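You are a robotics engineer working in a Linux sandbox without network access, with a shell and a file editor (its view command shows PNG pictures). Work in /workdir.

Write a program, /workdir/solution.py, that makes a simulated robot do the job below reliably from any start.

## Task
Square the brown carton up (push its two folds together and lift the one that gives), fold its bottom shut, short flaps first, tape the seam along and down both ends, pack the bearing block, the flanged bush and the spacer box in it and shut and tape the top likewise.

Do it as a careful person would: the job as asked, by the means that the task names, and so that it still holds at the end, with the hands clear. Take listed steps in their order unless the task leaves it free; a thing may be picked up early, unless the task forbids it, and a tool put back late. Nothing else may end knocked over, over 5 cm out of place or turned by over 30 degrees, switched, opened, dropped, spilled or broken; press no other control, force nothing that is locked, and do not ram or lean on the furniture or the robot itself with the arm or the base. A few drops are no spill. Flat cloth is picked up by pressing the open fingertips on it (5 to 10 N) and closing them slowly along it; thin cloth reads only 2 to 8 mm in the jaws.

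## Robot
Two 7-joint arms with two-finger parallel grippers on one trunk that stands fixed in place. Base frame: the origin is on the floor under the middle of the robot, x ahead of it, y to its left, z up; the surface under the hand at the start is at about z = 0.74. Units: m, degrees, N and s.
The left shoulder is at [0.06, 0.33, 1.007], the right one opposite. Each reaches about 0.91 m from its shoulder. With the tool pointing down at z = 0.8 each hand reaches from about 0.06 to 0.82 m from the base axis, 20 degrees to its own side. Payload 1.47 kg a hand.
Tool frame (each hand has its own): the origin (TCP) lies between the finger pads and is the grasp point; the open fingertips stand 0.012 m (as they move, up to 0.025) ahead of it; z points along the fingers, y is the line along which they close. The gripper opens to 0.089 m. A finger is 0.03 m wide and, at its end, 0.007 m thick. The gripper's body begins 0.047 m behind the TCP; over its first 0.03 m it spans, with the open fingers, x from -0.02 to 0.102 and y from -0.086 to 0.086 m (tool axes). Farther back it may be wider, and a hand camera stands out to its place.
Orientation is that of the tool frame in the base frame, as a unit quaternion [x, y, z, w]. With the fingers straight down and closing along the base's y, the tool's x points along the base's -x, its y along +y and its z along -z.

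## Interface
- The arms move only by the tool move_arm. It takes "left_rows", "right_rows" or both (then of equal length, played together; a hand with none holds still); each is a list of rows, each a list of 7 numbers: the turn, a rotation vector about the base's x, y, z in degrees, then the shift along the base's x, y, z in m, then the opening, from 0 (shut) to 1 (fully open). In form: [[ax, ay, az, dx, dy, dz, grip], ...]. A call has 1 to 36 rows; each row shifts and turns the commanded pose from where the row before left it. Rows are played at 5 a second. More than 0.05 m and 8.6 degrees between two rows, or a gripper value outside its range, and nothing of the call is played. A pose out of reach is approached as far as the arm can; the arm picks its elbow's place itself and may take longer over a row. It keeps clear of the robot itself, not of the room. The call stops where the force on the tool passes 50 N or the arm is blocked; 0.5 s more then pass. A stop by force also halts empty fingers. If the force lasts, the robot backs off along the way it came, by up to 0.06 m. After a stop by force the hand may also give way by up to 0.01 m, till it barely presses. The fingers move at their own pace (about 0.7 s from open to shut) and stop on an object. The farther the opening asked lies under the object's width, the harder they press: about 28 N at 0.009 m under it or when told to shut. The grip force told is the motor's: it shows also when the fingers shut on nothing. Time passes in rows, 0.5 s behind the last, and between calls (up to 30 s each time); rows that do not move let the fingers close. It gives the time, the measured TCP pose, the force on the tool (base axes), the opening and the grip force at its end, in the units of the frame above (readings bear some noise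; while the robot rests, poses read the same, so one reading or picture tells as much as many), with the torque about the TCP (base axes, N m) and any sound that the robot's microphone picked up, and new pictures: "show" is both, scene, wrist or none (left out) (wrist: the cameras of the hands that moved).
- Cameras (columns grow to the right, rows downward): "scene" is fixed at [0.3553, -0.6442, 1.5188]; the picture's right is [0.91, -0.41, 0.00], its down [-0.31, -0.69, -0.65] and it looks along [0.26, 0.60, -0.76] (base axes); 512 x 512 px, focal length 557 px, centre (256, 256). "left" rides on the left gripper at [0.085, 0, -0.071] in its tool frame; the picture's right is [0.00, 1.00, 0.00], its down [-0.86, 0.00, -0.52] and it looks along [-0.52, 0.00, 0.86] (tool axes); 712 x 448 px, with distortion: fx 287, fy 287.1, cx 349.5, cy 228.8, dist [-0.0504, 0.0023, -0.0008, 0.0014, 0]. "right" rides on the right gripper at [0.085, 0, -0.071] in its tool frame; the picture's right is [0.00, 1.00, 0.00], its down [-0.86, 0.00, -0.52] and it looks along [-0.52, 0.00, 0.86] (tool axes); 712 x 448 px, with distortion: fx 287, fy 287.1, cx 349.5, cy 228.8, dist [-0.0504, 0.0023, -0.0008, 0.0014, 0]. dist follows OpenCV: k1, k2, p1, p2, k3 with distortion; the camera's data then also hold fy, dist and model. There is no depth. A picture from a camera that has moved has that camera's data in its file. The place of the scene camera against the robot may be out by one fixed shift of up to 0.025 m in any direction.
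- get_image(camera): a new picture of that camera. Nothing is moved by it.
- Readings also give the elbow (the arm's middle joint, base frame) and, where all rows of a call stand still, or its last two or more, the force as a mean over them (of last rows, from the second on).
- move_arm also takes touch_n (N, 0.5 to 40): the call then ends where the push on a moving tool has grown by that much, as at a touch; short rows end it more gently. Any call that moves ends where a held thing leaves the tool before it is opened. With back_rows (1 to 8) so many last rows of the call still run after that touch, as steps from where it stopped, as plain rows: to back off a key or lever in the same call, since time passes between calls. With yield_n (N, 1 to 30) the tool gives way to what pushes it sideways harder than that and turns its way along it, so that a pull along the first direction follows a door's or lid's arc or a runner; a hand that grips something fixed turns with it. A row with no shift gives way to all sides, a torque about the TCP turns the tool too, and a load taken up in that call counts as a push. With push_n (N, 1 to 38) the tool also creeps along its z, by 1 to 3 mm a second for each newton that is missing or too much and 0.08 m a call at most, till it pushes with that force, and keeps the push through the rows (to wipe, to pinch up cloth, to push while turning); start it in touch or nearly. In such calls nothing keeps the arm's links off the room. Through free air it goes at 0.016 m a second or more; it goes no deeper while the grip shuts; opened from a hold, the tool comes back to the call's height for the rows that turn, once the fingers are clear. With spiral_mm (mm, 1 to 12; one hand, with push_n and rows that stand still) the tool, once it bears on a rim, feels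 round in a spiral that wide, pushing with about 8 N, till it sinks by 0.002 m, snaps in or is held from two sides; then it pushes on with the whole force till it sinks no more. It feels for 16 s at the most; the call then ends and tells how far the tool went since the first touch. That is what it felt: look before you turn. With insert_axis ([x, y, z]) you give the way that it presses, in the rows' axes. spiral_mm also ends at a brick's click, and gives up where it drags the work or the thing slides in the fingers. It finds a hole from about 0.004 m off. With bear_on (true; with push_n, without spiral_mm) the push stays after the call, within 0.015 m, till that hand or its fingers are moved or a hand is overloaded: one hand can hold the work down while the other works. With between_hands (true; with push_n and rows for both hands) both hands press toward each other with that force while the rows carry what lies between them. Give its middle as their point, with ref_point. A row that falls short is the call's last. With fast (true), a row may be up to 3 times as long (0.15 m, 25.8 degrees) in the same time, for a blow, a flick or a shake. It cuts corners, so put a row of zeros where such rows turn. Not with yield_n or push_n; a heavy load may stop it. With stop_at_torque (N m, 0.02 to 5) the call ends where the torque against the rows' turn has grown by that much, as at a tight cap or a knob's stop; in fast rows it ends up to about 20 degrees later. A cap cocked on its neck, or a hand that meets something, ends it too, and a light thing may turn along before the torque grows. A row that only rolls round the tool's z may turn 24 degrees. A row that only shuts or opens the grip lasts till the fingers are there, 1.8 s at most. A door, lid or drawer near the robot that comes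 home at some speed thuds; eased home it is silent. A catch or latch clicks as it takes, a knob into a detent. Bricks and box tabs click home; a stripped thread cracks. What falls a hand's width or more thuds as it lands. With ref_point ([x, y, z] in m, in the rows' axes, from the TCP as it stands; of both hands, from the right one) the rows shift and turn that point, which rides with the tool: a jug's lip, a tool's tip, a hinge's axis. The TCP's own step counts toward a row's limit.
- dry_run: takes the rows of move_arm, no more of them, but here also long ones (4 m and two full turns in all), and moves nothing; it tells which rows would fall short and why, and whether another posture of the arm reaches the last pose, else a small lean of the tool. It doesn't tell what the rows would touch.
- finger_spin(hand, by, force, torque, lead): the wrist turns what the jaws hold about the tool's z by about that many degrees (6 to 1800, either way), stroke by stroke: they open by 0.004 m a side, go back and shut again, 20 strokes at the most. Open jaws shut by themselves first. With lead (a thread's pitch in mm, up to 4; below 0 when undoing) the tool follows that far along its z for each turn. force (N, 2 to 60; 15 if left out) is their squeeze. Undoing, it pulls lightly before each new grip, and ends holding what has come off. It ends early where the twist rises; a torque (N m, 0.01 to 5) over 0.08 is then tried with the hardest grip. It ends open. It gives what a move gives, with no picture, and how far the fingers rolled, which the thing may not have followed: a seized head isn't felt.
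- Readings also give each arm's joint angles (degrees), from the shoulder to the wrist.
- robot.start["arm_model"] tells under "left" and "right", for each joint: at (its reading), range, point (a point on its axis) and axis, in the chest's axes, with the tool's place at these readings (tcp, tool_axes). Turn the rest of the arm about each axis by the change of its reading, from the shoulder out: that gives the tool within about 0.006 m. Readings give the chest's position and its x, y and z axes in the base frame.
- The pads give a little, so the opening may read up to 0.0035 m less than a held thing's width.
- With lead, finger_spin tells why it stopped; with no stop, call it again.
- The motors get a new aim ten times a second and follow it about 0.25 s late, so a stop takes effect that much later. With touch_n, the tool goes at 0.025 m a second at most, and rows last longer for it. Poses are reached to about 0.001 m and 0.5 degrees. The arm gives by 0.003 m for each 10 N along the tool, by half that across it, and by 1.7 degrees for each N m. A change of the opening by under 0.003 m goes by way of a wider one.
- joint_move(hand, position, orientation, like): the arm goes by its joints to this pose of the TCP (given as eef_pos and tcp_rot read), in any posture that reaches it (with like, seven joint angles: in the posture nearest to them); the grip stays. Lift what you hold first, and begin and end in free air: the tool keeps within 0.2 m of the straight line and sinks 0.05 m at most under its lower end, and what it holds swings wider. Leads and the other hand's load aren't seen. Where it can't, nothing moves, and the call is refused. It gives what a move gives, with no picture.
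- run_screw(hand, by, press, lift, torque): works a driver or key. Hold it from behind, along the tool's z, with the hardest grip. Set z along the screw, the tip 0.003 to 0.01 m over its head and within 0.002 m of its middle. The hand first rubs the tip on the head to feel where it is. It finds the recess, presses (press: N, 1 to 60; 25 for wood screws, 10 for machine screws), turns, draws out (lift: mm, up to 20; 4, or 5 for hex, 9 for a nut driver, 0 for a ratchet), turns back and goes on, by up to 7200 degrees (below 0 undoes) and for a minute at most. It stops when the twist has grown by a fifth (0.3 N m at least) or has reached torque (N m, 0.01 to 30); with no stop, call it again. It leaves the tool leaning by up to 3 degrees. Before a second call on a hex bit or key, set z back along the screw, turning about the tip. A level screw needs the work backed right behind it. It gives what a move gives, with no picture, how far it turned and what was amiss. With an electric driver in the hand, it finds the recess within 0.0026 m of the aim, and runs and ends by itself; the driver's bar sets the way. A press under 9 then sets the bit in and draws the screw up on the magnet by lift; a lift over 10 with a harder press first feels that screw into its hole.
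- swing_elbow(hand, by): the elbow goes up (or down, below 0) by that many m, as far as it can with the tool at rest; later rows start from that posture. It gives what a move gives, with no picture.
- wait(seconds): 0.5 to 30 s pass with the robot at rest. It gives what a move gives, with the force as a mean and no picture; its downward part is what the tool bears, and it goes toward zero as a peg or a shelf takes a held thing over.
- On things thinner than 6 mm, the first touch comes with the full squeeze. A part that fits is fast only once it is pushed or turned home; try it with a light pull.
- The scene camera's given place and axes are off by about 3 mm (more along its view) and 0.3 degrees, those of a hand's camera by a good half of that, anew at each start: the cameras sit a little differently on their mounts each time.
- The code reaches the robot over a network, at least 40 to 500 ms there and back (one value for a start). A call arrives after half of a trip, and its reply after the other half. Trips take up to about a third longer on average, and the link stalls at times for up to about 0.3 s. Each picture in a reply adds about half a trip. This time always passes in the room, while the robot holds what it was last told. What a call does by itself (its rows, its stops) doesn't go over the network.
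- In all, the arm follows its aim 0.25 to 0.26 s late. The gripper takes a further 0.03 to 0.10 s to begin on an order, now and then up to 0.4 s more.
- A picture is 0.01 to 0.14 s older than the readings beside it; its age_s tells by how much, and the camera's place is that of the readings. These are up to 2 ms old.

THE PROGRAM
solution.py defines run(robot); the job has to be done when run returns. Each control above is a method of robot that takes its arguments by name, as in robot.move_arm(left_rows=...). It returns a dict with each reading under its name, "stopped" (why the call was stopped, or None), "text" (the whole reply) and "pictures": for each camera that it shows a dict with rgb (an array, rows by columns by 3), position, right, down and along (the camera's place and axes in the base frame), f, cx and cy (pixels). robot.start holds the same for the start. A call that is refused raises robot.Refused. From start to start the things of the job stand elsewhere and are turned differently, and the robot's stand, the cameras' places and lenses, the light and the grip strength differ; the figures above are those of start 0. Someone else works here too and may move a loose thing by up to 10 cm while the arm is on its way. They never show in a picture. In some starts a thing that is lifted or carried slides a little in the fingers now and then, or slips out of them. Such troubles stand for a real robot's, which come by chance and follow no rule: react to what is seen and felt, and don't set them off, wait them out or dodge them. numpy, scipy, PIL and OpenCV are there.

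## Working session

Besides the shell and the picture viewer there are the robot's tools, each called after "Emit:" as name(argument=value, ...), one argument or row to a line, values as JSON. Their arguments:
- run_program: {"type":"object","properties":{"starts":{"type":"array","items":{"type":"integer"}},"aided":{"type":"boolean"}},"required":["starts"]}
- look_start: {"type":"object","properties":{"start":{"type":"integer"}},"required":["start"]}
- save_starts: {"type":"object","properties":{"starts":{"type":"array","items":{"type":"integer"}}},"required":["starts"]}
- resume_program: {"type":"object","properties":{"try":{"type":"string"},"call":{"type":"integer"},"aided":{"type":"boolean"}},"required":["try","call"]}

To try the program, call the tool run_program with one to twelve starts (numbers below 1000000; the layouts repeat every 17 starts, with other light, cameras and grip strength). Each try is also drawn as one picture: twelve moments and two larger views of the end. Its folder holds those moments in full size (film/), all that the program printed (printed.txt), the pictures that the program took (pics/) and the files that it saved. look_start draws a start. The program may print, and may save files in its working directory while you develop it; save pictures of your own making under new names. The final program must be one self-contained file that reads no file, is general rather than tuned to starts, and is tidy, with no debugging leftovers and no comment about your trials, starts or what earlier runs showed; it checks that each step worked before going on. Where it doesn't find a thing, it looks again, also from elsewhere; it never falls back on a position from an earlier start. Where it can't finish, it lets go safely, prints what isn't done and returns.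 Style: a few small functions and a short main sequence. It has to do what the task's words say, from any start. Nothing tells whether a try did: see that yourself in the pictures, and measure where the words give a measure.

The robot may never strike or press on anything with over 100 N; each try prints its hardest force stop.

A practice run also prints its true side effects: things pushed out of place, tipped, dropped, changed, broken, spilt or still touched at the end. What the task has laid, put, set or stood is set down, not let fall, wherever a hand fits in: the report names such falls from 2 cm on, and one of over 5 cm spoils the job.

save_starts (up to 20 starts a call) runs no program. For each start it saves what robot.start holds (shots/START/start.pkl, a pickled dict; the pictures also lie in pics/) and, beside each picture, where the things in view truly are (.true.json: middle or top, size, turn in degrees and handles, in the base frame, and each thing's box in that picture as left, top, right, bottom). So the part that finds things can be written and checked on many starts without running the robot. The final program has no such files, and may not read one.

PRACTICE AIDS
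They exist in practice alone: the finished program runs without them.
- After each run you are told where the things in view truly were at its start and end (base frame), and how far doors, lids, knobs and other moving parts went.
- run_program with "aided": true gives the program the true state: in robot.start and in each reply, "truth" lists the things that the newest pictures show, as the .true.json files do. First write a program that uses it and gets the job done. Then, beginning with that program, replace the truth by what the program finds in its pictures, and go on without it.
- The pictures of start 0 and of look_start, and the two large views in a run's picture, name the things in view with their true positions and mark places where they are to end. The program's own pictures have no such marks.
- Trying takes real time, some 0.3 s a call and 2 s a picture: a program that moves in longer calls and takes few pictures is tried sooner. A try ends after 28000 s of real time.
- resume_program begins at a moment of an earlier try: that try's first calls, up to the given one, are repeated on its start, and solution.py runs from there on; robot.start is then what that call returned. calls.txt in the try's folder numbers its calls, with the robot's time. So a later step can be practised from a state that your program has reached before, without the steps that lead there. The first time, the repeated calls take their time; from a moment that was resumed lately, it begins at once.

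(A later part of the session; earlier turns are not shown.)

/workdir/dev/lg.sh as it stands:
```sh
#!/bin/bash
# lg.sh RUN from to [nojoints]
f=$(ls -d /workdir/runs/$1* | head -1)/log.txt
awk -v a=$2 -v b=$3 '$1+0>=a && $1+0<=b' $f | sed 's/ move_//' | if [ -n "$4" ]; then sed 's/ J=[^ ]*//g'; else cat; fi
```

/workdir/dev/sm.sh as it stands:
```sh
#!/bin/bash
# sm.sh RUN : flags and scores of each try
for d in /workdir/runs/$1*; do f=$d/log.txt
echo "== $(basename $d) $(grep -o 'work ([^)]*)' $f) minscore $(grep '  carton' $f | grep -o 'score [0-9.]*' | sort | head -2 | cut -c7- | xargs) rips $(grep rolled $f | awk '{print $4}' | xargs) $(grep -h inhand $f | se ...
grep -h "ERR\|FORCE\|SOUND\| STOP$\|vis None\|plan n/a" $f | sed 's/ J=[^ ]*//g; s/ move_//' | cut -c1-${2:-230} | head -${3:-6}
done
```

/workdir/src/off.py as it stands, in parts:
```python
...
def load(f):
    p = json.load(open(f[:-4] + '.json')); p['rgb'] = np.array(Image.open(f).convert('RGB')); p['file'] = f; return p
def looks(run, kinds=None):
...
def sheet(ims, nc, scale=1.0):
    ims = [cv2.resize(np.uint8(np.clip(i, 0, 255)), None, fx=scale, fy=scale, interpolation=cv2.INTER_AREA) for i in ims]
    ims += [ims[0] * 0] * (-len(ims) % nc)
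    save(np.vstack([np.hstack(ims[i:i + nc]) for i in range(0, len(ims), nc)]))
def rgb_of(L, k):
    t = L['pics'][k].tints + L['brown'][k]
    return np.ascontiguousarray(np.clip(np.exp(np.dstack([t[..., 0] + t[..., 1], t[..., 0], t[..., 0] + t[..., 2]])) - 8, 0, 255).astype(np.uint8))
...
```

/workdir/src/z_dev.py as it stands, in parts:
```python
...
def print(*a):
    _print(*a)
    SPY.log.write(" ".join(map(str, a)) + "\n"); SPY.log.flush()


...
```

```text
truly, at the start (base frame, m): brown carton middle [0.596, -0.143, 0.742], turned -96.0 degrees; bearing block middle [0.726, 0.14, 0.753], turned -59.0 degrees; brown carton inside top [0.552, -0.138, 0.818], turned -96.0 degrees; flanged bush middle [0.668, 0.048, 0.755], turned 69.0 degrees; spacer box middle [0.49, 0.099, 0.755], turned -81.0 degrees; brown carton back bottom flap middle [0.492, -0.283, 0.751], turned to 0.0 degrees (shut 90.0, open 0.0); brown carton right bottom flap middle [0.494, -0.308, 0.744], turned to -0.0 degrees (shut 90.0, open 0.0); brown carton front bottom flap middle [0.508, -0.134, 0.742], turned to 0.0 degrees (shut 90.0, open 0.0); brown carton left bottom flap middle [0.514, -0.109, 0.748], turned to 0.0 degrees (shut 90.0, open 0.0); brown carton back wall middle [0.581, -0.292, 0.751], turned to 178.0 degrees (shut 90.0, open 0.0); brown carton right wall middle [0.578, -0.317, 0.744], turned to 2.0 degrees (shut 90.0, open 0.0); brown carton left wall middle [0.599, -0.118, 0.748], turned to 2.0 degrees (shut 90.0, open 0.0); brown carton back top flap middle [0.669, -0.301, 0.751], turned to 0.0 degrees (shut 90.0, open 0.0); brown carton right top flap middle [0.663, -0.325, 0.744], turned to -0.0 degrees (shut 90.0, open 0.0); brown carton left top flap middle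 [0.683, -0.126, 0.748], turned to 0.0 degrees (shut 90.0, open 0.0); brown carton front top flap middle [0.684, -0.152, 0.742], turned to 0.0 degrees (shut 90.0, open 0.0)
truly, at the end (base frame, m): brown carton middle [0.533, -0.083, 0.792], turned 158.0 degrees; brown carton front top flap middle [0.547, -0.048, 0.843], turned to 90.2 degrees (shut 90.0, open 0.0); brown carton back top flap middle [0.575, 0.025, 0.843], turned to 90.2 degrees (shut 90.0, open 0.0); brown carton right top flap middle [0.502, 0.013, 0.839], turned to 89.9 degrees (shut 90.0, open 0.0); brown carton left top flap middle [0.62, -0.036, 0.839], turned to 89.9 degrees (shut 90.0, open 0.0); brown carton back wall middle [0.589, 0.06, 0.792], turned to 91.0 degrees (shut 90.0, open 0.0); brown carton right wall middle [0.467, 0.028, 0.792], turned to 89.0 degrees (shut 90.0, open 0.0); brown carton left wall middle [0.655, -0.05, 0.792], turned to 89.0 degrees (shut 90.0, open 0.0); leaflet middle [0.864, -0.205, 0.873], turned -86.0 degrees
truly, parts that move: brown carton back bottom flap turns from 90 (shut) to 0 (open) degrees: 0 at the start, -1.5 to 90.3 on the way, 90 at the end; brown carton right bottom flap turns from 90 (shut) to 0 (open) degrees: -0 at the start, -0 to 113 on the way, 89.7 at the end; brown carton front bottom flap turns from 90 (shut) to 0 (open) degrees: 0 at the start, -1.5 to 90.3 on the way, 90 at the end; brown carton left bottom flap turns from 90 (shut) to 0 (open) degrees: 0 at the start, 0 to 115.9 on the way, 89.7 at the end; brown carton back wall turns from 90 (shut) to 0 (open) degrees: 178 at the start, 68.6 to 178 on the way, 91 at the end; brown carton right wall turns from 90 (shut) to 0 (open) degrees: 2 at the start, 2 to 111.4 on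 the way, 89 at the end; brown carton left wall turns from 90 (shut) to 0 (open) degrees: 2 at the start, 2 to 111.4 on the way, 89 at the end; brown carton back top flap turns from 90 (shut) to 0 (open) degrees: 0 at the start, -0.7 to 90.3 on the way, 90.2 at the end
DONE call 424 t=1091

start 22: the program ran to its end; ended at 658 s after 355 calls; force stops 0; side effects: none; picture: runs/042_start22/film.png
truly, at the start (base frame, m): brown carton middle [0.63, 0.005, 0.742], turned -90.0 degrees; bearing block middle [0.682, 0.145, 0.753], turned 7.0 degrees; brown carton inside top [0.585, 0.005, 0.818], turned -90.0 degrees; flanged bush middle [0.753, 0.316, 0.755], turned 25.0 degrees; spacer box middle [0.827, 0.238, 0.755], turned -4.0 degrees; brown carton back bottom flap middle [0.541, -0.145, 0.751], turned to 0.0 degrees (shut 90.0, open 0.0); brown carton right bottom flap middle [0.545, -0.17, 0.744], turned to -0.0 degrees (shut 90.0, open 0.0); brown carton front bottom flap middle [0.541, 0.005, 0.742], turned to 0.0 degrees (shut 90.0, open 0.0); brown carton back wall middle [0.63, -0.145, 0.751], turned to 178.0 degrees (shut 90.0, open 0.0); brown carton left bottom flap middle [0.545, 0.03, 0.748], turned to 0.0 degrees (shut 90.0, open 0.0); brown carton right wall middle [0.63, -0.17, 0.744], turned to 2.0 degrees (shut 90.0, open 0.0); brown carton left wall middle [0.63, 0.03, 0.748], turned to 2.0 degrees (shut 90.0, open 0.0); brown carton back top flap middle [0.719, -0.145, 0.751], turned to 0.0 degrees (shut 90.0, open 0.0); brown carton right top flap middle [0.715, -0.17, 0.744], turned to -0.0 degrees (shut 90.0, open 0.0); brown carton front top flap middle [0.719, 0.005, 0.742], turned to 0.0 degrees (shut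 90.0, open 0.0); brown carton left top flap middle [0.715, 0.03, 0.748], turned to 0.0 degrees (shut 90.0, open 0.0)
truly, at the end (base frame, m): brown carton middle [0.483, 0.003, 0.792], turned 90.0 degrees; bearing block middle [0.559, -0.057, 0.76], turned 90.0 degrees; brown carton inside top [0.56, 0.004, 0.748], turned 90.0 degrees; flanged bush middle [0.56, 0.005, 0.758], turned -66.0 degrees; spacer box middle [0.636, 0.48, 0.755], turned -5.0 degrees; brown carton right top flap middle [0.559, 0.107, 0.877], turned to 0.0 degrees (shut 90.0, open 0.0); brown carton left top flap middle [0.56, -0.097, 0.877], turned to 0.0 degrees (shut 90.0, open 0.0); brown carton front top flap middle [0.483, 0.003, 0.881], turned to -0.0 degrees (shut 90.0, open 0.0); brown carton back top flap middle [0.636, 0.006, 0.881], turned to 0.9 degrees (shut 90.0, open 0.0); brown carton right wall middle [0.559, 0.107, 0.792], turned to 89.1 degrees (shut 90.0, open 0.0); brown carton left wall middle [0.56, -0.097, 0.792], turned to 89.1 degrees (shut 90.0, open 0.0); brown carton back wall middle [0.637, 0.006, 0.792], turned to 90.9 degrees (shut 90.0, open 0.0); brown carton right bottom flap middle [0.56, 0.068, 0.745], turned to 89.7 degrees (shut 90.0, open 0.0); brown carton left bottom flap middle [0.56, -0.059, 0.745], turned to 89.7 degrees (shut 90.0, open 0.0)
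truly, parts that move: brown carton back bottom flap turns from 90 (shut) to 0 (open) degrees: 0 at the start, -1.5 to 90.3 on the way, 90 at the end; brown carton right bottom flap turns from 90 (shut) to 0 (open) degrees: -0 at the start, -0 to 112.1 on the way, 89.7 at the end; brown carton front bottom flap turns from 90 (shut) to 0 (open) degrees: 0 at the start, -1.5 to 90.3 on the way, 90 at the end; brown carton back wall turns from 90 (shut) to 0 (open) degrees: 178 at the start, 69 to 178 on the way, 90.9 at the end; brown carton left bottom flap turns from 90 (shut) to 0 (open) degrees: 0 at the start, 0 to 116.9 on the way, 89.7 at the end; brown carton right wall turns from 90 (shut) to 0 (open) degrees: 2 at the start, 2 to 111 on the way, 89.1 at the end; brown carton left wall turns from 90 (shut) to 0 (open) degrees: 2 at the start, 2 to 111 on the way, 89.1 at the end; brown carton back top flap turns from 90 (shut) to 0 (open) degrees: 0 at the start, -0.6 to 3.2 on the way, 0.9 at the end
TROUBLE 26 make room Trouble('a thing slipped out of the fingers') ['make_room:526', 'park:516']
TROUBLE 311 pack the spacer box Trouble('the spacer box is out of reach') ['pack:801', 'pick:477']
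TROUBLE 321 pack the spacer box Trouble('the spacer box is out of reach') ['pack:801', 'pick:477']
TROUBLE 331 pack the spacer box Trouble('the spacer box is out of reach') ['pack:801', 'pick:477']
TROUBLE 341 pack the spacer box Trouble('the spacer box is out of reach') ['pack:801', 'pick:477']
TROUBLE 351 pack the spacer box Trouble('the spacer box is out of reach') ['pack:801', 'pick:477']
GAVE UP 15 pack the spacer box the spacer box is out of reach

start 26: the program ran to its end; ended at 548 s after 324 calls; force stops 0; side effects: none; picture: runs/042_start26/film.png
truly, at the start (base frame, m): brown carton middle [0.578, -0.019, 0.742], turned -118.0 degrees; bearing block middle [0.649, 0.303, 0.753], turned -60.0 degrees; brown carton inside top [0.539, 0.002, 0.818], turned -118.0 degrees; flanged bush middle [0.397, 0.287, 0.755], turned -172.0 degrees; spacer box middle [0.624, 0.175, 0.755], turned -163.0 degrees; brown carton back bottom flap middle [0.43, -0.11, 0.751], turned to 0.0 degrees (shut 90.0, open 0.0); brown carton right bottom flap middle [0.421, -0.134, 0.744], turned to -0.0 degrees (shut 90.0, open 0.0); brown carton back wall middle [0.508, -0.151, 0.751], turned to 178.0 degrees (shut 90.0, open 0.0); brown carton right wall middle [0.496, -0.174, 0.744], turned to 2.0 degrees (shut 90.0, open 0.0); brown carton back top flap middle [0.586, -0.193, 0.751], turned to 0.0 degrees (shut 90.0, open 0.0); brown carton right top flap middle [0.571, -0.213, 0.744], turned to -0.0 degrees (shut 90.0, open 0.0); brown carton left bottom flap middle [0.515, 0.043, 0.748], turned to 0.0 degrees (shut 90.0, open 0.0); brown carton front bottom flap middle [0.5, 0.023, 0.742], turned to 0.0 degrees (shut 90.0, open 0.0); brown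 carton left wall middle [0.59, 0.003, 0.748], turned to 2.0 degrees (shut 90.0, open 0.0); brown carton front top flap middle [0.657, -0.061, 0.742], turned to 0.0 degrees (shut 90.0, open 0.0); red tape gun middle [0.562, -0.359, 0.769], turned -3.0 degrees
truly, at the end (base frame, m): brown carton middle [0.523, -0.028, 0.866], turned -21.0 degrees; bearing block middle [0.639, 0.401, 0.753], turned -60.0 degrees; brown carton inside top [0.551, 0.043, 0.911], turned -21.0 degrees; flanged bush middle [0.499, 0.398, 0.755], turned -170.0 degrees; spacer box middle [0.619, 0.519, 0.755], turned -164.0 degrees; brown carton front bottom flap middle [0.534, 0.0, 0.94], turned to 52.9 degrees (shut 90.0, open 0.0); brown carton back bottom flap middle [0.574, 0.084, 0.94], turned to 52.9 degrees (shut 90.0, open 0.0); brown carton left bottom flap middle [0.494, 0.064, 0.914], turned to 88.8 degrees (shut 90.0, open 0.0); brown carton right bottom flap middle [0.614, 0.02, 0.914], turned to 88.8 degrees (shut 90.0, open 0.0); brown carton left wall middle [0.459, 0.079, 0.866], turned to 87.4 degrees (shut 90.0, open 0.0); brown carton back wall middle [0.585, 0.112, 0.866], turned to 92.6 degrees (shut 90.0, open 0.0); brown carton right wall middle [0.649, 0.005, 0.866], turned to 87.4 degrees (shut 90.0, open 0.0); brown carton left top flap middle [0.459, 0.079, 0.782], turned to 0.0 degrees (shut 90.0, open 0.0); brown carton front top flap middle [0.524, -0.027, 0.778], turned to 1.4 degrees (shut 90.0, open 0.0); brown carton back top flap middle [0.585, 0.112, 0.778], turned to 1.3 degrees (shut 90.0, open 0.0); brown carton right top flap middle [0.649, 0.005, 0.782], turned to -0.0 degrees (shut 90.0, open 0.0)
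truly, parts that move: brown carton back bottom flap turns from 90 (shut) to 0 (open) degrees: 0 at the start, -1.5 to 90.3 on the way, 52.9 at the end; brown carton right bottom flap turns from 90 (shut) to 0 (open) degrees: -0 at the start, -0 to 112.1 on the way, 88.8 at the end; brown carton back wall turns from 90 (shut) to 0 (open) degrees: 178 at the start, 68 to 178 on the way, 92.6 at the end; brown carton right wall turns from 90 (shut) to 0 (open) degrees: 2 at the start, 2 to 112 on the way, 87.4 at the end; brown carton back top flap turns from 90 (shut) to 0 (open) degrees: 0 at the start, -0.3 to 3.2 on the way, 1.3 at the end; brown carton right top flap turns from 90 (shut) to 0 (open) degrees: -0 at the start, -0 to -0 on the way, -0 at the end; brown carton left bottom flap turns from 90 (shut) to 0 (open) degrees: 0 at the start, 0 to 117.4 on the way, 88.8 at the end; brown carton front bottom flap turns from 90 (shut) to 0 (open) degrees: 0 at the start, -1.5 to 90.3 on the way, 52.9 at the end
TROUBLE 39 make room Trouble('a thing slipped out of the fingers') ['make_room:526', 'park:516']
TROUBLE 52 make room Trouble('a thing slipped out of the fingers') ['make_room:526', 'park:517']
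TROUBLE 180 tape the bottom Trouble('a thing slipped out of the fingers') ['tape:770', 'go:189']
TROUBLE 212 tape the bottom Trouble('the tape gun is not to be seen') ['tape:768', 'pick:479']
TROUBLE 247 tape the bottom Trouble('the tape gun is not to be seen') ['tape:768', 'pick:479']
TROUBLE 282 tape the bottom Trouble('the tape gun is not to be seen') ['tape:768', 'pick:479']
TROUBLE 317 tape the bottom Trouble('the tape gun is not to be seen') ['tape:768', 'pick:479']
GAVE UP 8 tape the bottom the tape gun is not to be seen

start 33: the program ran to its end; ended at 1018 s after 431 calls; force stops 0; side effects: none; picture: runs/042_start33/film.png
truly, at the start (base frame, m): brown carton middle [0.63, -0.145, 0.742], turned -90.0 degrees; bearing block middle [0.454, 0.109, 0.753], turned -87.0 degrees; brown carton inside top [0.585, -0.145, 0.818], turned -90.0 degrees; flanged bush middle [0.553, 0.025, 0.755], turned 26.0 degrees; spacer box middle [0.768, 0.0, 0.755], turned 84.0 degrees; brown carton back bottom flap middle [0.541, -0.295, 0.751], turned to 0.0 degrees (shut 90.0, open 0.0); brown carton front bottom flap middle [0.541, -0.145, 0.742], turned to 0.0 degrees (shut 90.0, open 0.0); brown carton left bottom flap middle [0.545, -0.12, 0.748], turned to 0.0 degrees (shut 90.0, open 0.0); brown carton back wall middle [0.63, -0.295, 0.751], turned to 178.0 degrees (shut 90.0, open 0.0); brown carton left wall middle [0.63, -0.12, 0.748], turned to 2.0 degrees (shut 90.0, open 0.0); brown carton left top flap middle [0.715, -0.12, 0.748], turned to 0.0 degrees (shut 90.0, open 0.0)
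truly, at the end (base frame, m): brown carton middle [0.533, -0.075, 0.792], turned 158.0 degrees; brown carton front top flap middle [0.548, -0.039, 0.843], turned to 90.1 degrees (shut 90.0, open 0.0); brown carton back top flap middle [0.575, 0.033, 0.843], turned to 90.1 degrees (shut 90.0, open 0.0); brown carton right top flap middle [0.502, 0.021, 0.839], turned to 89.8 degrees (shut 90.0, open 0.0); brown carton left top flap middle [0.62, -0.028, 0.839], turned to 89.8 degrees (shut 90.0, open 0.0); brown carton back wall middle [0.589, 0.068, 0.792], turned to 90.9 degrees (shut 90.0, open 0.0); brown carton right wall middle [0.467, 0.035, 0.792], turned to 89.1 degrees (shut 90.0, open 0.0); brown carton left wall middle [0.656, -0.041, 0.792], turned to 89.1 degrees (shut 90.0, open 0.0)
truly, parts that move: brown carton back bottom flap turns from 90 (shut) to 0 (open) degrees: 0 at the start, -1.5 to 90.3 on the way, 90 at the end; brown carton front bottom flap turns from 90 (shut) to 0 (open) degrees: 0 at the start, -1.5 to 90.3 on the way, 90 at the end; brown carton left bottom flap turns from 90 (shut) to 0 (open) degrees: 0 at the start, 0 to 115.9 on the way, 89.7 at the end; brown carton back wall turns from 90 (shut) to 0 (open) degrees: 178 at the start, 68.7 to 178 on the way, 90.9 at the end; brown carton left wall turns from 90 (shut) to 0 (open) degrees: 2 at the start, 2 to 111.3 on the way, 89.1 at the end; brown carton left top flap turns from 90 (shut) to 0 (open) degrees: 0 at the start, 0 to 112 on the way, 89.8 at the end; brown carton back top flap turns from 90 (shut) to 0 (open) degrees: 0 at the start, -0.7 to 90.3 on the way, 90.1 at the end; brown carton front top flap turns from 90 (shut) to 0 (open) degrees: 0 at the start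, -0.8 to 90.3 on the way, 90.1 at the end
DONE call 431 t=1017

start 19: the program ran to its end; ended at 1091 s after 454 calls; force stops 0; side effects: none; picture: runs/042_start19/film.png
truly, at the start (base frame, m): brown carton middle [0.524, -0.146, 0.742], turned -90.0 degrees; bearing block middle [0.587, 0.088, 0.753], turned -56.0 degrees; brown carton inside top [0.479, -0.147, 0.818], turned -90.0 degrees; flanged bush middle [0.463, 0.086, 0.755], turned -140.0 degrees; spacer box middle [0.514, 0.005, 0.755], turned 6.0 degrees; brown carton back bottom flap middle [0.436, -0.297, 0.751], turned to 0.0 degrees (shut 90.0, open 0.0); brown carton right bottom flap middle [0.44, -0.322, 0.744], turned to -0.0 degrees (shut 90.0, open 0.0); brown carton front bottom flap middle [0.435, -0.147, 0.742], turned to 0.0 degrees (shut 90.0, open 0.0); brown carton back wall middle [0.525, -0.296, 0.751], turned to 178.0 degrees (shut 90.0, open 0.0); brown carton left bottom flap middle [0.439, -0.122, 0.748], turned to 0.0 degrees (shut 90.0, open 0.0); brown carton right wall middle [0.525, -0.322, 0.744], turned to 2.0 degrees (shut 90.0, open 0.0); brown carton left wall middle [0.524, -0.121, 0.748], turned to 2.0 degrees (shut 90.0, open 0.0); brown carton back top flap middle [0.613, -0.296, 0.751], turned to 0.0 degrees (shut 90.0, open 0.0); brown carton right top flap middle [0.61, -0.321, 0.744], turned to -0.0 degrees (shut 90.0, open 0.0); brown carton left top flap middle [0.609, -0.121, 0.748], turned to 0.0 degrees (shut 90.0, open 0.0); brown carton front top flap middle [0.613, -0.146, 0.742], turned to 0.0 degrees (shut 90.0, open 0.0)
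truly, at the end (base frame, m): brown carton middle [0.533, -0.076, 0.792], turned 158.0 degrees; brown carton front top flap middle [0.548, -0.041, 0.843], turned to 90.2 degrees (shut 90.0, open 0.0); brown carton back top flap middle [0.574, 0.032, 0.843], turned to 90.2 degrees (shut 90.0, open 0.0); brown carton right top flap middle [0.502, 0.02, 0.839], turned to 89.9 degrees (shut 90.0, open 0.0); brown carton left top flap middle [0.62, -0.029, 0.839], turned to 89.9 degrees (shut 90.0, open 0.0); brown carton back wall middle [0.589, 0.067, 0.792], turned to 91.1 degrees (shut 90.0, open 0.0); brown carton right wall middle [0.467, 0.034, 0.792], turned to 88.9 degrees (shut 90.0, open 0.0); brown carton left wall middle [0.655, -0.043, 0.792], turned to 88.9 degrees (shut 90.0, open 0.0)
truly, parts that move: brown carton back bottom flap turns from 90 (shut) to 0 (open) degrees: 0 at the start, -1.5 to 90.3 on the way, 90 at the end; brown carton right bottom flap turns from 90 (shut) to 0 (open) degrees: -0 at the start, -0 to 111 on the way, 89.7 at the end; brown carton front bottom flap turns from 90 (shut) to 0 (open) degrees: 0 at the start, -1.5 to 90.3 on the way, 90 at the end; brown carton back wall turns from 90 (shut) to 0 (open) degrees: 178 at the start, 66.4 to 178 on the way, 91.1 at the end; brown carton left bottom flap turns from 90 (shut) to 0 (open) degrees: 0 at the start, 0 to 115.9 on the way, 89.7 at the end; brown carton right wall turns from 90 (shut) to 0 (open) degrees: 2 at the start, 2 to 113.6 on the way, 88.9 at the end; brown carton left wall turns from 90 (shut) to 0 (open) degrees: 2 at the start, 2 to 113.6 on the way, 88.9 at the end; brown carton back top flap turns from 90 (shut) to 0 (open) degrees: 0 at the start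, -0.5 to 90.3 on the way, 90.2 at the end
TROUBLE 306 pack the spacer box Trouble('something is in the way') ['pack:805', 'set_down:206']
DONE call 454 t=1089

start 20: the program ran to its end; ended at 910 s after 471 calls; force stops 0; side effects: dp block was dropped, not set down; bearing block was let fall 5 cm into its place; picture: runs/042_start20/film.png
truly, at the start (base frame, m): brown carton middle [0.641, -0.12, 0.742], turned -125.0 degrees; bearing block middle [0.702, 0.086, 0.753], turned 69.0 degrees; brown carton inside top [0.604, -0.095, 0.818], turned -125.0 degrees; flanged bush middle [0.546, 0.191, 0.755], turned 48.0 degrees; spacer box middle [0.595, 0.103, 0.755], turned -146.0 degrees; brown carton back bottom flap middle [0.482, -0.192, 0.751], turned to 0.0 degrees (shut 90.0, open 0.0); brown carton right bottom flap middle [0.471, -0.215, 0.744], turned to -0.0 degrees (shut 90.0, open 0.0); brown carton back wall middle [0.555, -0.243, 0.751], turned to 178.0 degrees (shut 90.0, open 0.0); brown carton right wall middle [0.54, -0.264, 0.744], turned to 2.0 degrees (shut 90.0, open 0.0); brown carton front bottom flap middle [0.568, -0.069, 0.742], turned to 0.0 degrees (shut 90.0, open 0.0); brown carton left bottom flap middle [0.586, -0.051, 0.748], turned to 0.0 degrees (shut 90.0, open 0.0); brown carton left wall middle [0.655, -0.1, 0.748], turned to 2.0 degrees (shut 90.0, open 0.0); brown carton back top flap middle [0.627, -0.294, 0.751], turned to 0.0 degrees (shut 90.0, open 0.0); brown carton right top flap middle [0.61, -0.313, 0.744], turned to -0.0 degrees (shut 90.0, open 0.0)
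truly, at the end (base frame, m): brown carton middle [0.483, 0.001, 0.792], turned 90.0 degrees; bearing block middle [0.552, 0.183, 0.753], turned 90.0 degrees; brown carton inside top [0.56, 0.0, 0.748], turned 90.0 degrees; flanged bush middle [0.562, 0.001, 0.759], turned -45.0 degrees; spacer box middle [0.641, 0.42, 0.755], turned -145.0 degrees; brown carton left top flap middle [0.56, -0.1, 0.877], turned to 0.0 degrees (shut 90.0, open 0.0); brown carton right top flap middle [0.56, 0.104, 0.877], turned to 0.0 degrees (shut 90.0, open 0.0); brown carton front top flap middle [0.483, 0.001, 0.881], turned to -0.3 degrees (shut 90.0, open 0.0); brown carton back top flap middle [0.636, 0.003, 0.881], turned to 0.8 degrees (shut 90.0, open 0.0); brown carton left wall middle [0.56, -0.1, 0.792], turned to 89.0 degrees (shut 90.0, open 0.0); brown carton right wall middle [0.56, 0.104, 0.792], turned to 89.0 degrees (shut 90.0, open 0.0); brown carton back wall middle [0.637, 0.003, 0.792], turned to 91.0 degrees (shut 90.0, open 0.0); brown carton left bottom flap middle [0.559, -0.062, 0.745], turned to 89.7 degrees (shut 90.0, open 0.0); brown carton right bottom flap middle [0.561, 0.065, 0.745], turned to 89.7 degrees (shut 90.0, open 0.0)
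truly, parts that move: brown carton back bottom flap turns from 90 (shut) to 0 (open) degrees: 0 at the start, -1.5 to 90.3 on the way, 90 at the end; brown carton right bottom flap turns from 90 (shut) to 0 (open) degrees: -0 at the start, -0 to 113 on the way, 89.7 at the end; brown carton back wall turns from 90 (shut) to 0 (open) degrees: 178 at the start, 68.8 to 178 on the way, 91 at the end; brown carton right wall turns from 90 (shut) to 0 (open) degrees: 2 at the start, 2 to 111.2 on the way, 89 at the end; brown carton front bottom flap turns from 90 (shut) to 0 (open) degrees: 0 at the start, -1.5 to 90.3 on the way, 90 at the end; brown carton left bottom flap turns from 90 (shut) to 0 (open) degrees: 0 at the start, 0 to 118 on the way, 89.7 at the end; brown carton left wall turns from 90 (shut) to 0 (open) degrees: 2 at the start, 2 to 111.2 on the way, 89 at the end; brown carton back top flap turns from 90 (shut) to 0 (open) degrees: 0 at the start, -0.9 to 3.4 on the way, 0.8 at the end
TROUBLE 286 pack the bearing block Trouble('a thing slipped out of the fingers') ['pack:804', 'go:189']
TROUBLE 329 pack the bearing block Trouble('the bearing block could not be gripped') ['pack:801', 'pick:492']
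TROUBLE 375 pack the bearing block Trouble('the bearing block could not be gripped') ['pack:801', 'pick:492']
TROUBLE 421 pack the bearing block Trouble('the bearing block could not be gripped') ['pack:801', 'pick:492']
TROUBLE 467 pack the bearing block Trouble('the bearing block could not be gripped') ['pack:801', 'pick:492']
GAVE UP 14 pack the bearing block the bearing block could not be gripped

start 24: the program ran to its end; ended at 871 s after 420 calls; force stops 0; side effects: none; picture: runs/042_start24/film.png
truly, at the start (base frame, m): brown carton middle [0.629, -0.011, 0.742], turned -94.0 degrees; bearing block middle [0.446, 0.115, 0.753], turned 150.0 degrees; brown carton inside top [0.585, -0.008, 0.818], turned -94.0 degrees; flanged bush middle [0.68, 0.238, 0.755], turned 152.0 degrees; spacer box middle [0.455, 0.238, 0.755], turned 177.0 degrees; brown carton back bottom flap middle [0.53, -0.155, 0.751], turned to 0.0 degrees (shut 90.0, open 0.0); brown carton front bottom flap middle [0.541, -0.005, 0.742], turned to 0.0 degrees (shut 90.0, open 0.0); brown carton back wall middle [0.619, -0.161, 0.751], turned to 178.0 degrees (shut 90.0, open 0.0); brown carton left bottom flap middle [0.546, 0.02, 0.748], turned to 0.0 degrees (shut 90.0, open 0.0); brown carton left wall middle [0.631, 0.014, 0.748], turned to 2.0 degrees (shut 90.0, open 0.0); red tape gun middle [0.552, -0.378, 0.769], turned 31.0 degrees; brown carton back top flap middle [0.708, -0.167, 0.751], turned to 0.0 degrees (shut 90.0, open 0.0); brown carton front top flap middle [0.718, -0.017, 0.742], turned to 0.0 degrees (shut 90.0, open 0.0); brown carton left top flap middle [0.716, 0.008, 0.748], turned to 0.0 degrees (shut 90.0, open 0.0)
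truly, at the end (base frame, m): brown carton middle [0.536, -0.033, 0.792], turned 158.0 degrees; brown carton front top flap middle [0.551, 0.002, 0.843], turned to 90.2 degrees (shut 90.0, open 0.0); brown carton back top flap middle [0.577, 0.075, 0.843], turned to 90.2 degrees (shut 90.0, open 0.0); brown carton right top flap middle [0.505, 0.062, 0.839], turned to 89.9 degrees (shut 90.0, open 0.0); brown carton left top flap middle [0.623, 0.014, 0.839], turned to 89.9 degrees (shut 90.0, open 0.0); brown carton back wall middle [0.592, 0.11, 0.792], turned to 90.9 degrees (shut 90.0, open 0.0); brown carton right wall middle [0.469, 0.076, 0.792], turned to 89.1 degrees (shut 90.0, open 0.0); brown carton left wall middle [0.659, 0.001, 0.792], turned to 89.1 degrees (shut 90.0, open 0.0); red tape gun middle [0.555, -0.373, 0.769], turned 34.0 degrees
truly, parts that move: brown carton back bottom flap turns from 90 (shut) to 0 (open) degrees: 0 at the start, -1.5 to 90.3 on the way, 90 at the end; brown carton front bottom flap turns from 90 (shut) to 0 (open) degrees: 0 at the start, -1.5 to 90.3 on the way, 90 at the end; brown carton back wall turns from 90 (shut) to 0 (open) degrees: 178 at the start, 67.9 to 178 on the way, 90.9 at the end; brown carton left bottom flap turns from 90 (shut) to 0 (open) degrees: 0 at the start, 0 to 117.4 on the way, 89.7 at the end; brown carton left wall turns from 90 (shut) to 0 (open) degrees: 2 at the start, 2 to 112.1 on the way, 89.1 at the end; brown carton back top flap turns from 90 (shut) to 0 (open) degrees: 0 at the start, -0.7 to 90.3 on the way, 90.2 at the end; brown carton front top flap turns from 90 (shut) to 0 (open) degrees: 0 at the start, -0.8 to 90.3 on the way, 90.2 at the end; brown carton left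 top flap turns from 90 (shut) to 0 (open) degrees: 0 at the start, 0 to 113 on the way, 89.9 at the end
DONE call 420 t=871

start 25: the program ran to its end; ended at 975 s after 416 calls; force stops 0; side effects: none; picture: runs/042_start25/film.png
truly, at the start (base frame, m): brown carton middle [0.657, -0.172, 0.742], turned -101.0 degrees; bearing block middle [0.648, 0.031, 0.753], turned 131.0 degrees; brown carton inside top [0.613, -0.164, 0.818], turned -101.0 degrees; flanged bush middle [0.532, 0.018, 0.755], turned -95.0 degrees; spacer box middle [0.601, 0.158, 0.755], turned -90.0 degrees; brown carton back bottom flap middle [0.54, -0.302, 0.751], turned to 0.0 degrees (shut 90.0, open 0.0); brown carton front bottom flap middle [0.57, -0.155, 0.742], turned to 0.0 degrees (shut 90.0, open 0.0); brown carton left bottom flap middle [0.578, -0.131, 0.748], turned to 0.0 degrees (shut 90.0, open 0.0); brown carton right bottom flap middle [0.539, -0.327, 0.744], turned to -0.0 degrees (shut 90.0, open 0.0); brown carton back wall middle [0.627, -0.319, 0.751], turned to 178.0 degrees (shut 90.0, open 0.0); brown carton left wall middle [0.662, -0.148, 0.748], turned to 2.0 degrees (shut 90.0, open 0.0); brown carton right wall middle [0.623, -0.344, 0.744], turned to 2.0 degrees (shut 90.0, open 0.0)
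truly, at the end (base frame, m): brown carton middle [0.535, -0.073, 0.792], turned 157.0 degrees; brown carton front top flap middle [0.549, -0.038, 0.843], turned to 90.2 degrees (shut 90.0, open 0.0); brown carton back top flap middle [0.577, 0.034, 0.843], turned to 90.2 degrees (shut 90.0, open 0.0); brown carton right top flap middle [0.505, 0.023, 0.839], turned to 89.9 degrees (shut 90.0, open 0.0); brown carton left top flap middle [0.622, -0.027, 0.839], turned to 89.9 degrees (shut 90.0, open 0.0); brown carton back wall middle [0.592, 0.07, 0.792], turned to 91.0 degrees (shut 90.0, open 0.0); brown carton right wall middle [0.469, 0.038, 0.792], turned to 89.0 degrees (shut 90.0, open 0.0); brown carton left wall middle [0.657, -0.041, 0.792], turned to 89.0 degrees (shut 90.0, open 0.0)
truly, parts that move: brown carton back bottom flap turns from 90 (shut) to 0 (open) degrees: 0 at the start, -1.5 to 90.3 on the way, 90 at the end; brown carton front bottom flap turns from 90 (shut) to 0 (open) degrees: 0 at the start, -1.5 to 90.3 on the way, 90 at the end; brown carton left bottom flap turns from 90 (shut) to 0 (open) degrees: 0 at the start, 0 to 117 on the way, 89.7 at the end; brown carton right bottom flap turns from 90 (shut) to 0 (open) degrees: -0 at the start, -0 to 112.3 on the way, 89.7 at the end; brown carton back wall turns from 90 (shut) to 0 (open) degrees: 178 at the start, 69.1 to 178 on the way, 91 at the end; brown carton left wall turns from 90 (shut) to 0 (open) degrees: 2 at the start, 2 to 110.9 on the way, 89 at the end; brown carton right wall turns from 90 (shut) to 0 (open) degrees: 2 at the start, 2 to 110.9 on the way, 89 at the end; brown carton back top flap turns from 90 (shut) to 0 (open) degrees: 0 at the start, -0.4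 to 90.3 on the way, 90.2 at the end
DONE call 416 t=974

start 28: the program ran to its end; ended at 979 s after 439 calls; force stops 0; side effects: none; picture: runs/042_start28/film.png
truly, at the start (base frame, m): brown carton middle [0.497, -0.064, 0.742], turned -82.0 degrees; bearing block middle [0.499, 0.13, 0.753], turned -6.0 degrees; brown carton inside top [0.453, -0.07, 0.818], turned -82.0 degrees; flanged bush middle [0.503, 0.289, 0.755], turned -32.0 degrees; spacer box middle [0.687, 0.156, 0.755], turned -45.0 degrees; brown carton back bottom flap middle [0.431, -0.225, 0.751], turned to 0.0 degrees (shut 90.0, open 0.0); brown carton back wall middle [0.519, -0.212, 0.751], turned to 178.0 degrees (shut 90.0, open 0.0); brown carton front bottom flap middle [0.409, -0.076, 0.742], turned to 0.0 degrees (shut 90.0, open 0.0); brown carton left bottom flap middle [0.409, -0.051, 0.748], turned to 0.0 degrees (shut 90.0, open 0.0); brown carton left wall middle [0.493, -0.039, 0.748], turned to 2.0 degrees (shut 90.0, open 0.0); brown carton back top flap middle [0.607, -0.199, 0.751], turned to 0.0 degrees (shut 90.0, open 0.0); brown carton left top flap middle [0.577, -0.026, 0.748], turned to 0.0 degrees (shut 90.0, open 0.0); brown carton front top flap middle [0.585, -0.051, 0.742], turned to 0.0 degrees (shut 90.0, open 0.0); red tape gun middle [0.623, -0.362, 0.769], turned 5.0 degrees
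truly, at the end (base frame, m): brown carton middle [0.533, -0.034, 0.792], turned 157.0 degrees; brown carton front top flap middle [0.548, 0.002, 0.843], turned to 90.1 degrees (shut 90.0, open 0.0); brown carton back top flap middle [0.576, 0.074, 0.843], turned to 90.1 degrees (shut 90.0, open 0.0); brown carton right top flap middle [0.503, 0.063, 0.839], turned to 89.8 degrees (shut 90.0, open 0.0); brown carton left top flap middle [0.621, 0.013, 0.839], turned to 89.8 degrees (shut 90.0, open 0.0); brown carton back wall middle [0.59, 0.109, 0.792], turned to 90.9 degrees (shut 90.0, open 0.0); brown carton right wall middle [0.468, 0.077, 0.792], turned to 89.1 degrees (shut 90.0, open 0.0); brown carton left wall middle [0.656, -0.001, 0.792], turned to 89.1 degrees (shut 90.0, open 0.0); red tape gun middle [0.625, -0.36, 0.769], turned 4.0 degrees
truly, parts that move: brown carton back bottom flap turns from 90 (shut) to 0 (open) degrees: 0 at the start, -1.5 to 90.3 on the way, 90 at the end; brown carton back wall turns from 90 (shut) to 0 (open) degrees: 178 at the start, 68.9 to 178 on the way, 90.9 at the end; brown carton front bottom flap turns from 90 (shut) to 0 (open) degrees: 0 at the start, -1.5 to 90.3 on the way, 90 at the end; brown carton left bottom flap turns from 90 (shut) to 0 (open) degrees: 0 at the start, 0 to 116.9 on the way, 89.7 at the end; brown carton left wall turns from 90 (shut) to 0 (open) degrees: 2 at the start, 2 to 111.1 on the way, 89.1 at the end; brown carton back top flap turns from 90 (shut) to 0 (open) degrees: 0 at the start, -1.4 to 90.3 on the way, 90.1 at the end; brown carton left top flap turns from 90 (shut) to 0 (open) degrees: 0 at the start, 0 to 112.6 on the way, 89.8 at the end; brown carton front top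 flap turns from 90 (shut) to 0 (open) degrees: 0 at the start, -0.9 to 90.3 on the way, 90.1 at the end
DONE call 439 t=978
```

```bash
cd /workdir; dev/sm.sh 042 170 4
```

```text
== 042_start17 work (0.560,0.000,0.0) minscore 0.27 0.29 rips 3 5 6 3 3 5 5 4 inhand [ 1. -0. -4.] 0.39 inhand [ 1.3 0. -5. ] 0.39 LIM 1
  see 267 flanged bush true (0.562,0.000,0.0) vis None None n/a [0.2, 0.12]
== 042_start19 work (0.560,0.000,0.0) minscore 0.28 0.28 rips 2 5 5 3 3 5 5 4 inhand [ 1.6 -0. 1. ] 0.3 inhand [ 1.2 0. -1.5] 0.34 LIM 1
69 t=147 square_up:579 |l p=[0.444,0.152,0.829] e=[-5,1,-1],0 F=[-0.7,-0.1,0.0] w=0.1/22.2 |r p=[0.56,-0.113,0.915] e=[0,3,8],0 F=[-1.1,-1.6,10.4] w=53.8/2.3 ERR TEXT ["l
311 t=756 let_go:843 |l p=[0.615,0.441,1.057] e=[-8,-38,1],9 F=[-0.1,0.4,-0.9] w=44.8/27.6 ERR ERR TEXT ['left hand out of reach, approached as far as the arm can: row 14
  see 341 spacer box true (0.566,0.061,-90.0) vis None None n/a [0.16, 0.1]
== 042_start20 work (0.560,0.000,0.0) minscore 0.28 0.29 rips 3 5 5 3 inhand [ 2.9 0. -0.8] 0.36 LIM 1
285 t=602 pack:804 |l p=[0.556,0.071,0.992] e=[0,0,0],0 F=[-1.4,-2.4,-0.8] w=0.0/16.1 heard thud STOP row 24 (left hand): the held thing left the tool; the comma SOUND ST
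  see 302 bearing block true (0.552,0.183,90.0) vis None None n/a []
  see 308 bearing block true (0.552,0.183,90.0) vis None None n/a []
  see 314 bearing block true (0.552,0.183,90.0) vis None None n/a []
== 042_start22 work (0.560,0.000,0.0) minscore 0.29 0.29 rips 3 5 5 3 inhand [ 6.4 0. -5. ] 0.35 LIM 0
25 t=40 make_room:526/park:516 |l p=[0.732,0.359,0.818] e=[0,0,0],0 F=[-0.3,3.0,0.4] w=0.2/18.4 STOP row 8 (left hand): the held thing left the tool; the comman STOP
== 042_start24 work (0.560,0.042,0.0) minscore 0.29 0.31 rips 2 5 5 3 4 5 5 4 inhand [ 4.6 -0. -5.5] 0.35 inhand [ 2.7 0. -3.7] 0.35 LIM 7
  see 313 spacer box true (0.562,0.101,89.0) vis None None n/a [0.16, 0.11]
== 042_start25 work (0.560,0.000,0.0) minscore 0.32 0.32 rips 2 5 5 3 3 6 5 4 inhand [ 2.6 -0. -1.5] 0.4 inhand [ 1.6 0. -1.5] 0.41 LIM 1
  see 308 spacer box true (0.560,0.059,-91.0) vis None None n/a []
== 042_start26 work (0.560,0.039,0.0) minscore 0.31 0.32 rips   LIM 0
38 t=65 make_room:526/park:516 |l p=[0.622,0.334,0.813] e=[0,0,0],0 F=[0.6,3.9,-0.4] w=0.1/23.1 STOP row 8 (left hand): the held thing left the tool; the comman STOP
51 t=85 park:517/set_down:204 |l p=[0.618,0.517,0.802] e=[0,0,0],0 F=[-0.3,0.8,0.3] w=0.2/22.4 STOP row 1 (left hand): the held thing left the tool; the comman STOP
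  see 59 spacer box true (0.616,0.517,-164.0) vis None None n/a []
179 t=352 tape:770 |l p=[0.491,0.065,0.949] e=[0,0,0],0 F=[-2.0,0.5,7.4] w=45.6/2.2 |r p=[0.503,-0.373,0.948] e=[0,0,0],0 F=[0.3,0.1,-0.8] w=0.0/23.1 STOP row 9 (right ha
== 042_start28 work (0.560,0.041,0.0) minscore 0.32 0.32 rips 2 5 5 3 3 5 5 4 inhand [-0.1 -0. -6.1] 0.3 inhand [ 1.6 0. -3.5] 0.31 LIM 0
  see 5 flanged bush true (0.503,0.289,0.0) vis None None n/a []
  see 7 flanged bush true (0.503,0.289,0.0) vis None None n/a []
  see 10 flanged bush true (0.503,0.289,0.0) vis None None n/a []
  see 330 spacer box true (0.565,0.099,-90.0) vis None None n/a []
== 042_start29 work (0.560,0.006,0.0) minscore 0.32 0.33 rips 3 5 5 3 inhand [ 1. -0. -5.5] 0.4 LIM 0
  see 5 flanged bush true (0.506,0.264,0.0) vis None None n/a []
  see 7 flanged bush true (0.506,0.264,0.0) vis None None n/a []
38 t=60 pick:479/locate:437 |l p=[0.64,0.161,0.88] e=[0,-4,-4],0 F=[0.0,-0.2,-0.1] w=88.5/0.0 ERR TEXT ["left joints allow a turn about the tool's z of: [240.0, -160.0]"]
208 t=443 carry:605 |l p=[0.561,0.199,0.966] e=[1,-1,-1],0 F=[-0.3,-0.5,0.1] w=22.3/0.1 |r p=[0.563,-0.184,0.972] e=[3,3,5],0 F=[0.0,0.6,-0.3] w=22.4/0.0 ERR TEXT ["left 
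== 042_start30 work (0.560,0.000,0.0) minscore 0.29 0.3 rips 2 5 5 3 3 5 5 4 inhand [ 1.5 0. -0.4] 0.4 inhand [ 0.7 -0. 0.2] 0.4 LIM 1
== 042_start31 work (0.560,0.000,0.0) minscore 0.31 0.31 rips 2 5 5 3 3 5 5 4 inhand [ 1.3 0. -1. ] 0.38 inhand [ 3.4 0. -1.1] 0.38 LIM 1
  see 324 spacer box true (0.559,0.058,-90.0) vis None None n/a []
== 042_start33 work (0.560,0.000,0.0) minscore 0.3 0.31 rips 2 5 5 3 3 5 5 4 inhand [-0.5 -0. -2.2] 0.27 inhand [ 0. -0. -2.1] 0.26 LIM 0
  see 324 spacer box true (0.565,0.066,89.0) vis None None n/a []
```

```bash
cd /workdir; f() { dev/lg.sh $1 $2 $3 1 | sed 's/ TEXT.*//' | cut -c1-${4:-200}; }; grep "see.*gun" runs/042_start26/log.txt | head -6; f 042_start19 301 306 150; grep "see.*spacer\|carton 29\|carton 31" runs/042_start19/log.txt | tail -5 | cut -c1-150; cd src; python3 - <<'EOF'
import pickle
L = pickle.load(open('/workdir/runs/042_start26/looks.pkl','rb'))
for l in L:
    if l['kind']=='tape gun' and 'red tape gun' in l['truth']: print(l['n'], {k:v for k,v in l['truth']['red tape gun'].items() if k not in('t','n','name')}) if l['n'] in (195,196,197,198,199) else 0
EOF
cat off.py | head -40
```

```text
  see 5 tape gun true (0.598,-0.350,-3.0) vis (0.597,-0.351,-3.2) (0.022, 1) [-0.9,-1.4,-0.2] [0.55, 0.13]
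  see 175 tape gun true (0.598,-0.350,-3.0) vis (0.597,-0.351,-2.8) (0.022, 1) [-0.6,-1.5,0.2] [0.55, 0.09]
  see 197 tape gun true (0.580,-0.432,-7.0) vis None None n/a [0.12]
  see 200 tape gun true (0.580,-0.432,-7.0) vis None None n/a [0.14]
  see 203 tape gun true (0.580,-0.432,-7.0) vis None None n/a [0.14]
  see 206 tape gun true (0.580,-0.432,-7.0) vis None None n/a [0.2]
301 t=729 pack:801/pick:486 |l p=[0.621,0.478,0.778] e=[-1,-1,2],0 F=[-0.0,-0.0,0.1] w=44.8/27.9
302 t=736 pack:804 |l p=[0.567,0.058,0.989] e=[2,2,-3],0 F=[0.7,0.4,-1.0] w=44.8/27.5
303 t=737 pack:805/set_down:204 |l p=[0.566,0.059,0.97] e=[1,3,-2],0 F=[0.0,-0.7,-1.5] w=44.8/27.8
304 t=743 pack:805/set_down:205 |l p=[0.566,0.056,0.876] e=[0,0,0],0 F=[0.1,0.4,-1.5] w=44.8/27.8 STOP row 26 (left hand): the force on the tool chang
305 t=745 wait pack:805/set_down:205
306 t=746 pack:805/set_down:205 |r p=[0.515,-0.21,1.108] e=[0,0,0],0 F=[1.0,0.7,-0.1] w=89.1/0.1
  see 34 spacer box true (0.514,0.005,6.0) vis (0.514,0.004,6.5) (0.045, 0.07) [0.0,-1.1,0.5] [0.62, 0.15]
  carton 295 (0, 0, 0, 0): score 0.35 off plan [2.0,-0.0,0.9] err [2.4,-0.6,-0.6] ((-0.0017), (0.0)) walls 89 89 91 bot 90 90 90 90 top 0 0 -1 1
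  see 298 spacer box true (0.618,0.479,7.0) vis (0.618,0.478,6.8) (0.045, 0.07) [-0.1,-0.8,-0.2] [0.63, 0.15]
  see 328 spacer box true (0.620,0.479,7.0) vis (0.620,0.478,6.5) (0.045, 0.07) [-0.2,-1.2,-0.5] [0.62, 0.15]
  see 341 spacer box true (0.566,0.061,-90.0) vis None None n/a [0.16, 0.1]
197 {'centre': [0.544, -0.439, 0.786], 'size': [0.307, 0.125, 0.058], 'yaw': -7.0, 'tilt': 90, 'foot_top_z': [0.706, 0.865], 'handles': [[0.453, -0.428, 0.758]]}
"""offline helpers"""
import sys, glob, pickle, json, re, numpy as np, cv2, importlib, subprocess
from PIL import Image
src = ''.join(open(f'/workdir/src/{f}.py').read() for f in ('a_geo', 'b_arms', 'c_see', 'd_job'))
exec(src)
dev = open('/workdir/src/z_dev.py').read()
exec(dev[dev.index('def true_carton'):dev.index('_find, _find_carton')])
np.set_printoptions(precision=3, suppress=True, linewidth=200)
def load(f):
    p = json.load(open(f[:-4] + '.json')); p['rgb'] = np.array(Image.open(f).convert('RGB')); p['file'] = f; return p
def looks(run, kinds=None):
    d = glob.glob(f'/workdir/runs/{run}*')[0]
    calls = [int(l.split()[0]) for l in open(d + '/log.txt') if re.match(r'\d+ t=\d+ get_i', l)]
    files = sorted(glob.glob(d + '/pics/*.png'), key=lambda f: int(f.split('/')[-1].split('_')[0]))
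    fs = dict(zip(calls[::-1], files[::-1]))
    first = sorted(x for x in glob.glob('/workdir/runs/*_' + d.split('_')[-1]) if glob.glob(x + '/pics/005_left.png') and glob.glob(x + '/log.txt'))[0]
    brown = {h: brown_of(load(glob.glob(f'{first}/pics/00[56]_{h}.png')[0])) for h in SIDE}
    for L in pickle.load(open(d + '/looks.pkl', 'rb')):
        if kinds and L['kind'] not in kinds: continue
        ns = L.get('ns') or list(range(L['n'] - L['k'] + 1, L['n'] + 1))
        if any(n not in fs for n in ns): continue
        ps = [load(fs[n]) for n in ns]
        yield dict(L, run=d.split('/')[-1], raw=ps, pics=[View(p, brown[p['file'][:-4].split('_')[-1]]) for p in ps], brown=[brown[p['file'][:-4].split('_')[-1]] for p in ps])
def save(im, f='/workdir/v/a.png'): Image.fromarray(np.uint8(np.clip(im, 0, 255))).save(f)
def sheet(ims, nc, scale=1.0):
    ims = [cv2.resize(np.uint8(np.clip(i, 0, 255)), None, fx=scale, fy=scale, interpolation=cv2.INTER_AREA) for i in ims]
    ims += [ims[0] * 0] * (-len(ims) % nc)
    save(np.vstack([np.hstack(ims[i:i + nc]) for i in range(0, len(ims), nc)]))
def rgb_of(L, k):
    t = L['pics'][k].tints + L['brown'][k]
    return np.ascontiguousarray(np.clip(np.exp(np.dstack([t[..., 0] + t[..., 1], t[..., 0], t[..., 0] + t[..., 2]])) - 8, 0, 255).astype(np.uint8))
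def norm_look(L):
    sh, g, t = L['shape'], L['guess'], L['true']
    if 'across' in sh: sh, g, t = sh.split()[0], g @ turn(90), t @ turn(90)
    if sh == 'open' and g[2, 3] > 0.85: sh = 'locked'
    if sh == 'on end' and L['run'] < '036': g, t = g @ turn(90), t @ turn(90)
    return dict(open=OPEN, locked=BRACED, folded=FOLDED, shut=TAPED, **{'half shut': HALF_SHUT}).get(sh, sh), g, t
```

```bash
cd /workdir/src; python3 - <<'EOF'
from off import *
Ls = [L for L in looks('042_start26', ['tape gun']) if L['n'] in (175,197,200,206)]
sheet([rgb_of(L, 0) for L in Ls], 2, 0.9)
print({k:v for k,v in Ls[0]['truth']['red tape gun'].items()})
EOF
```

```text
{'name': 'red tape gun', 'centre': [0.562, -0.359, 0.769], 'size': [0.307, 0.125, 0.058], 'yaw': -3.0, 'tilt': 0, 'foot_top_z': [0.74, 0.798], 'handles': [[0.467, -0.372, 0.769]], 't': 344.1, 'n': 175}
```

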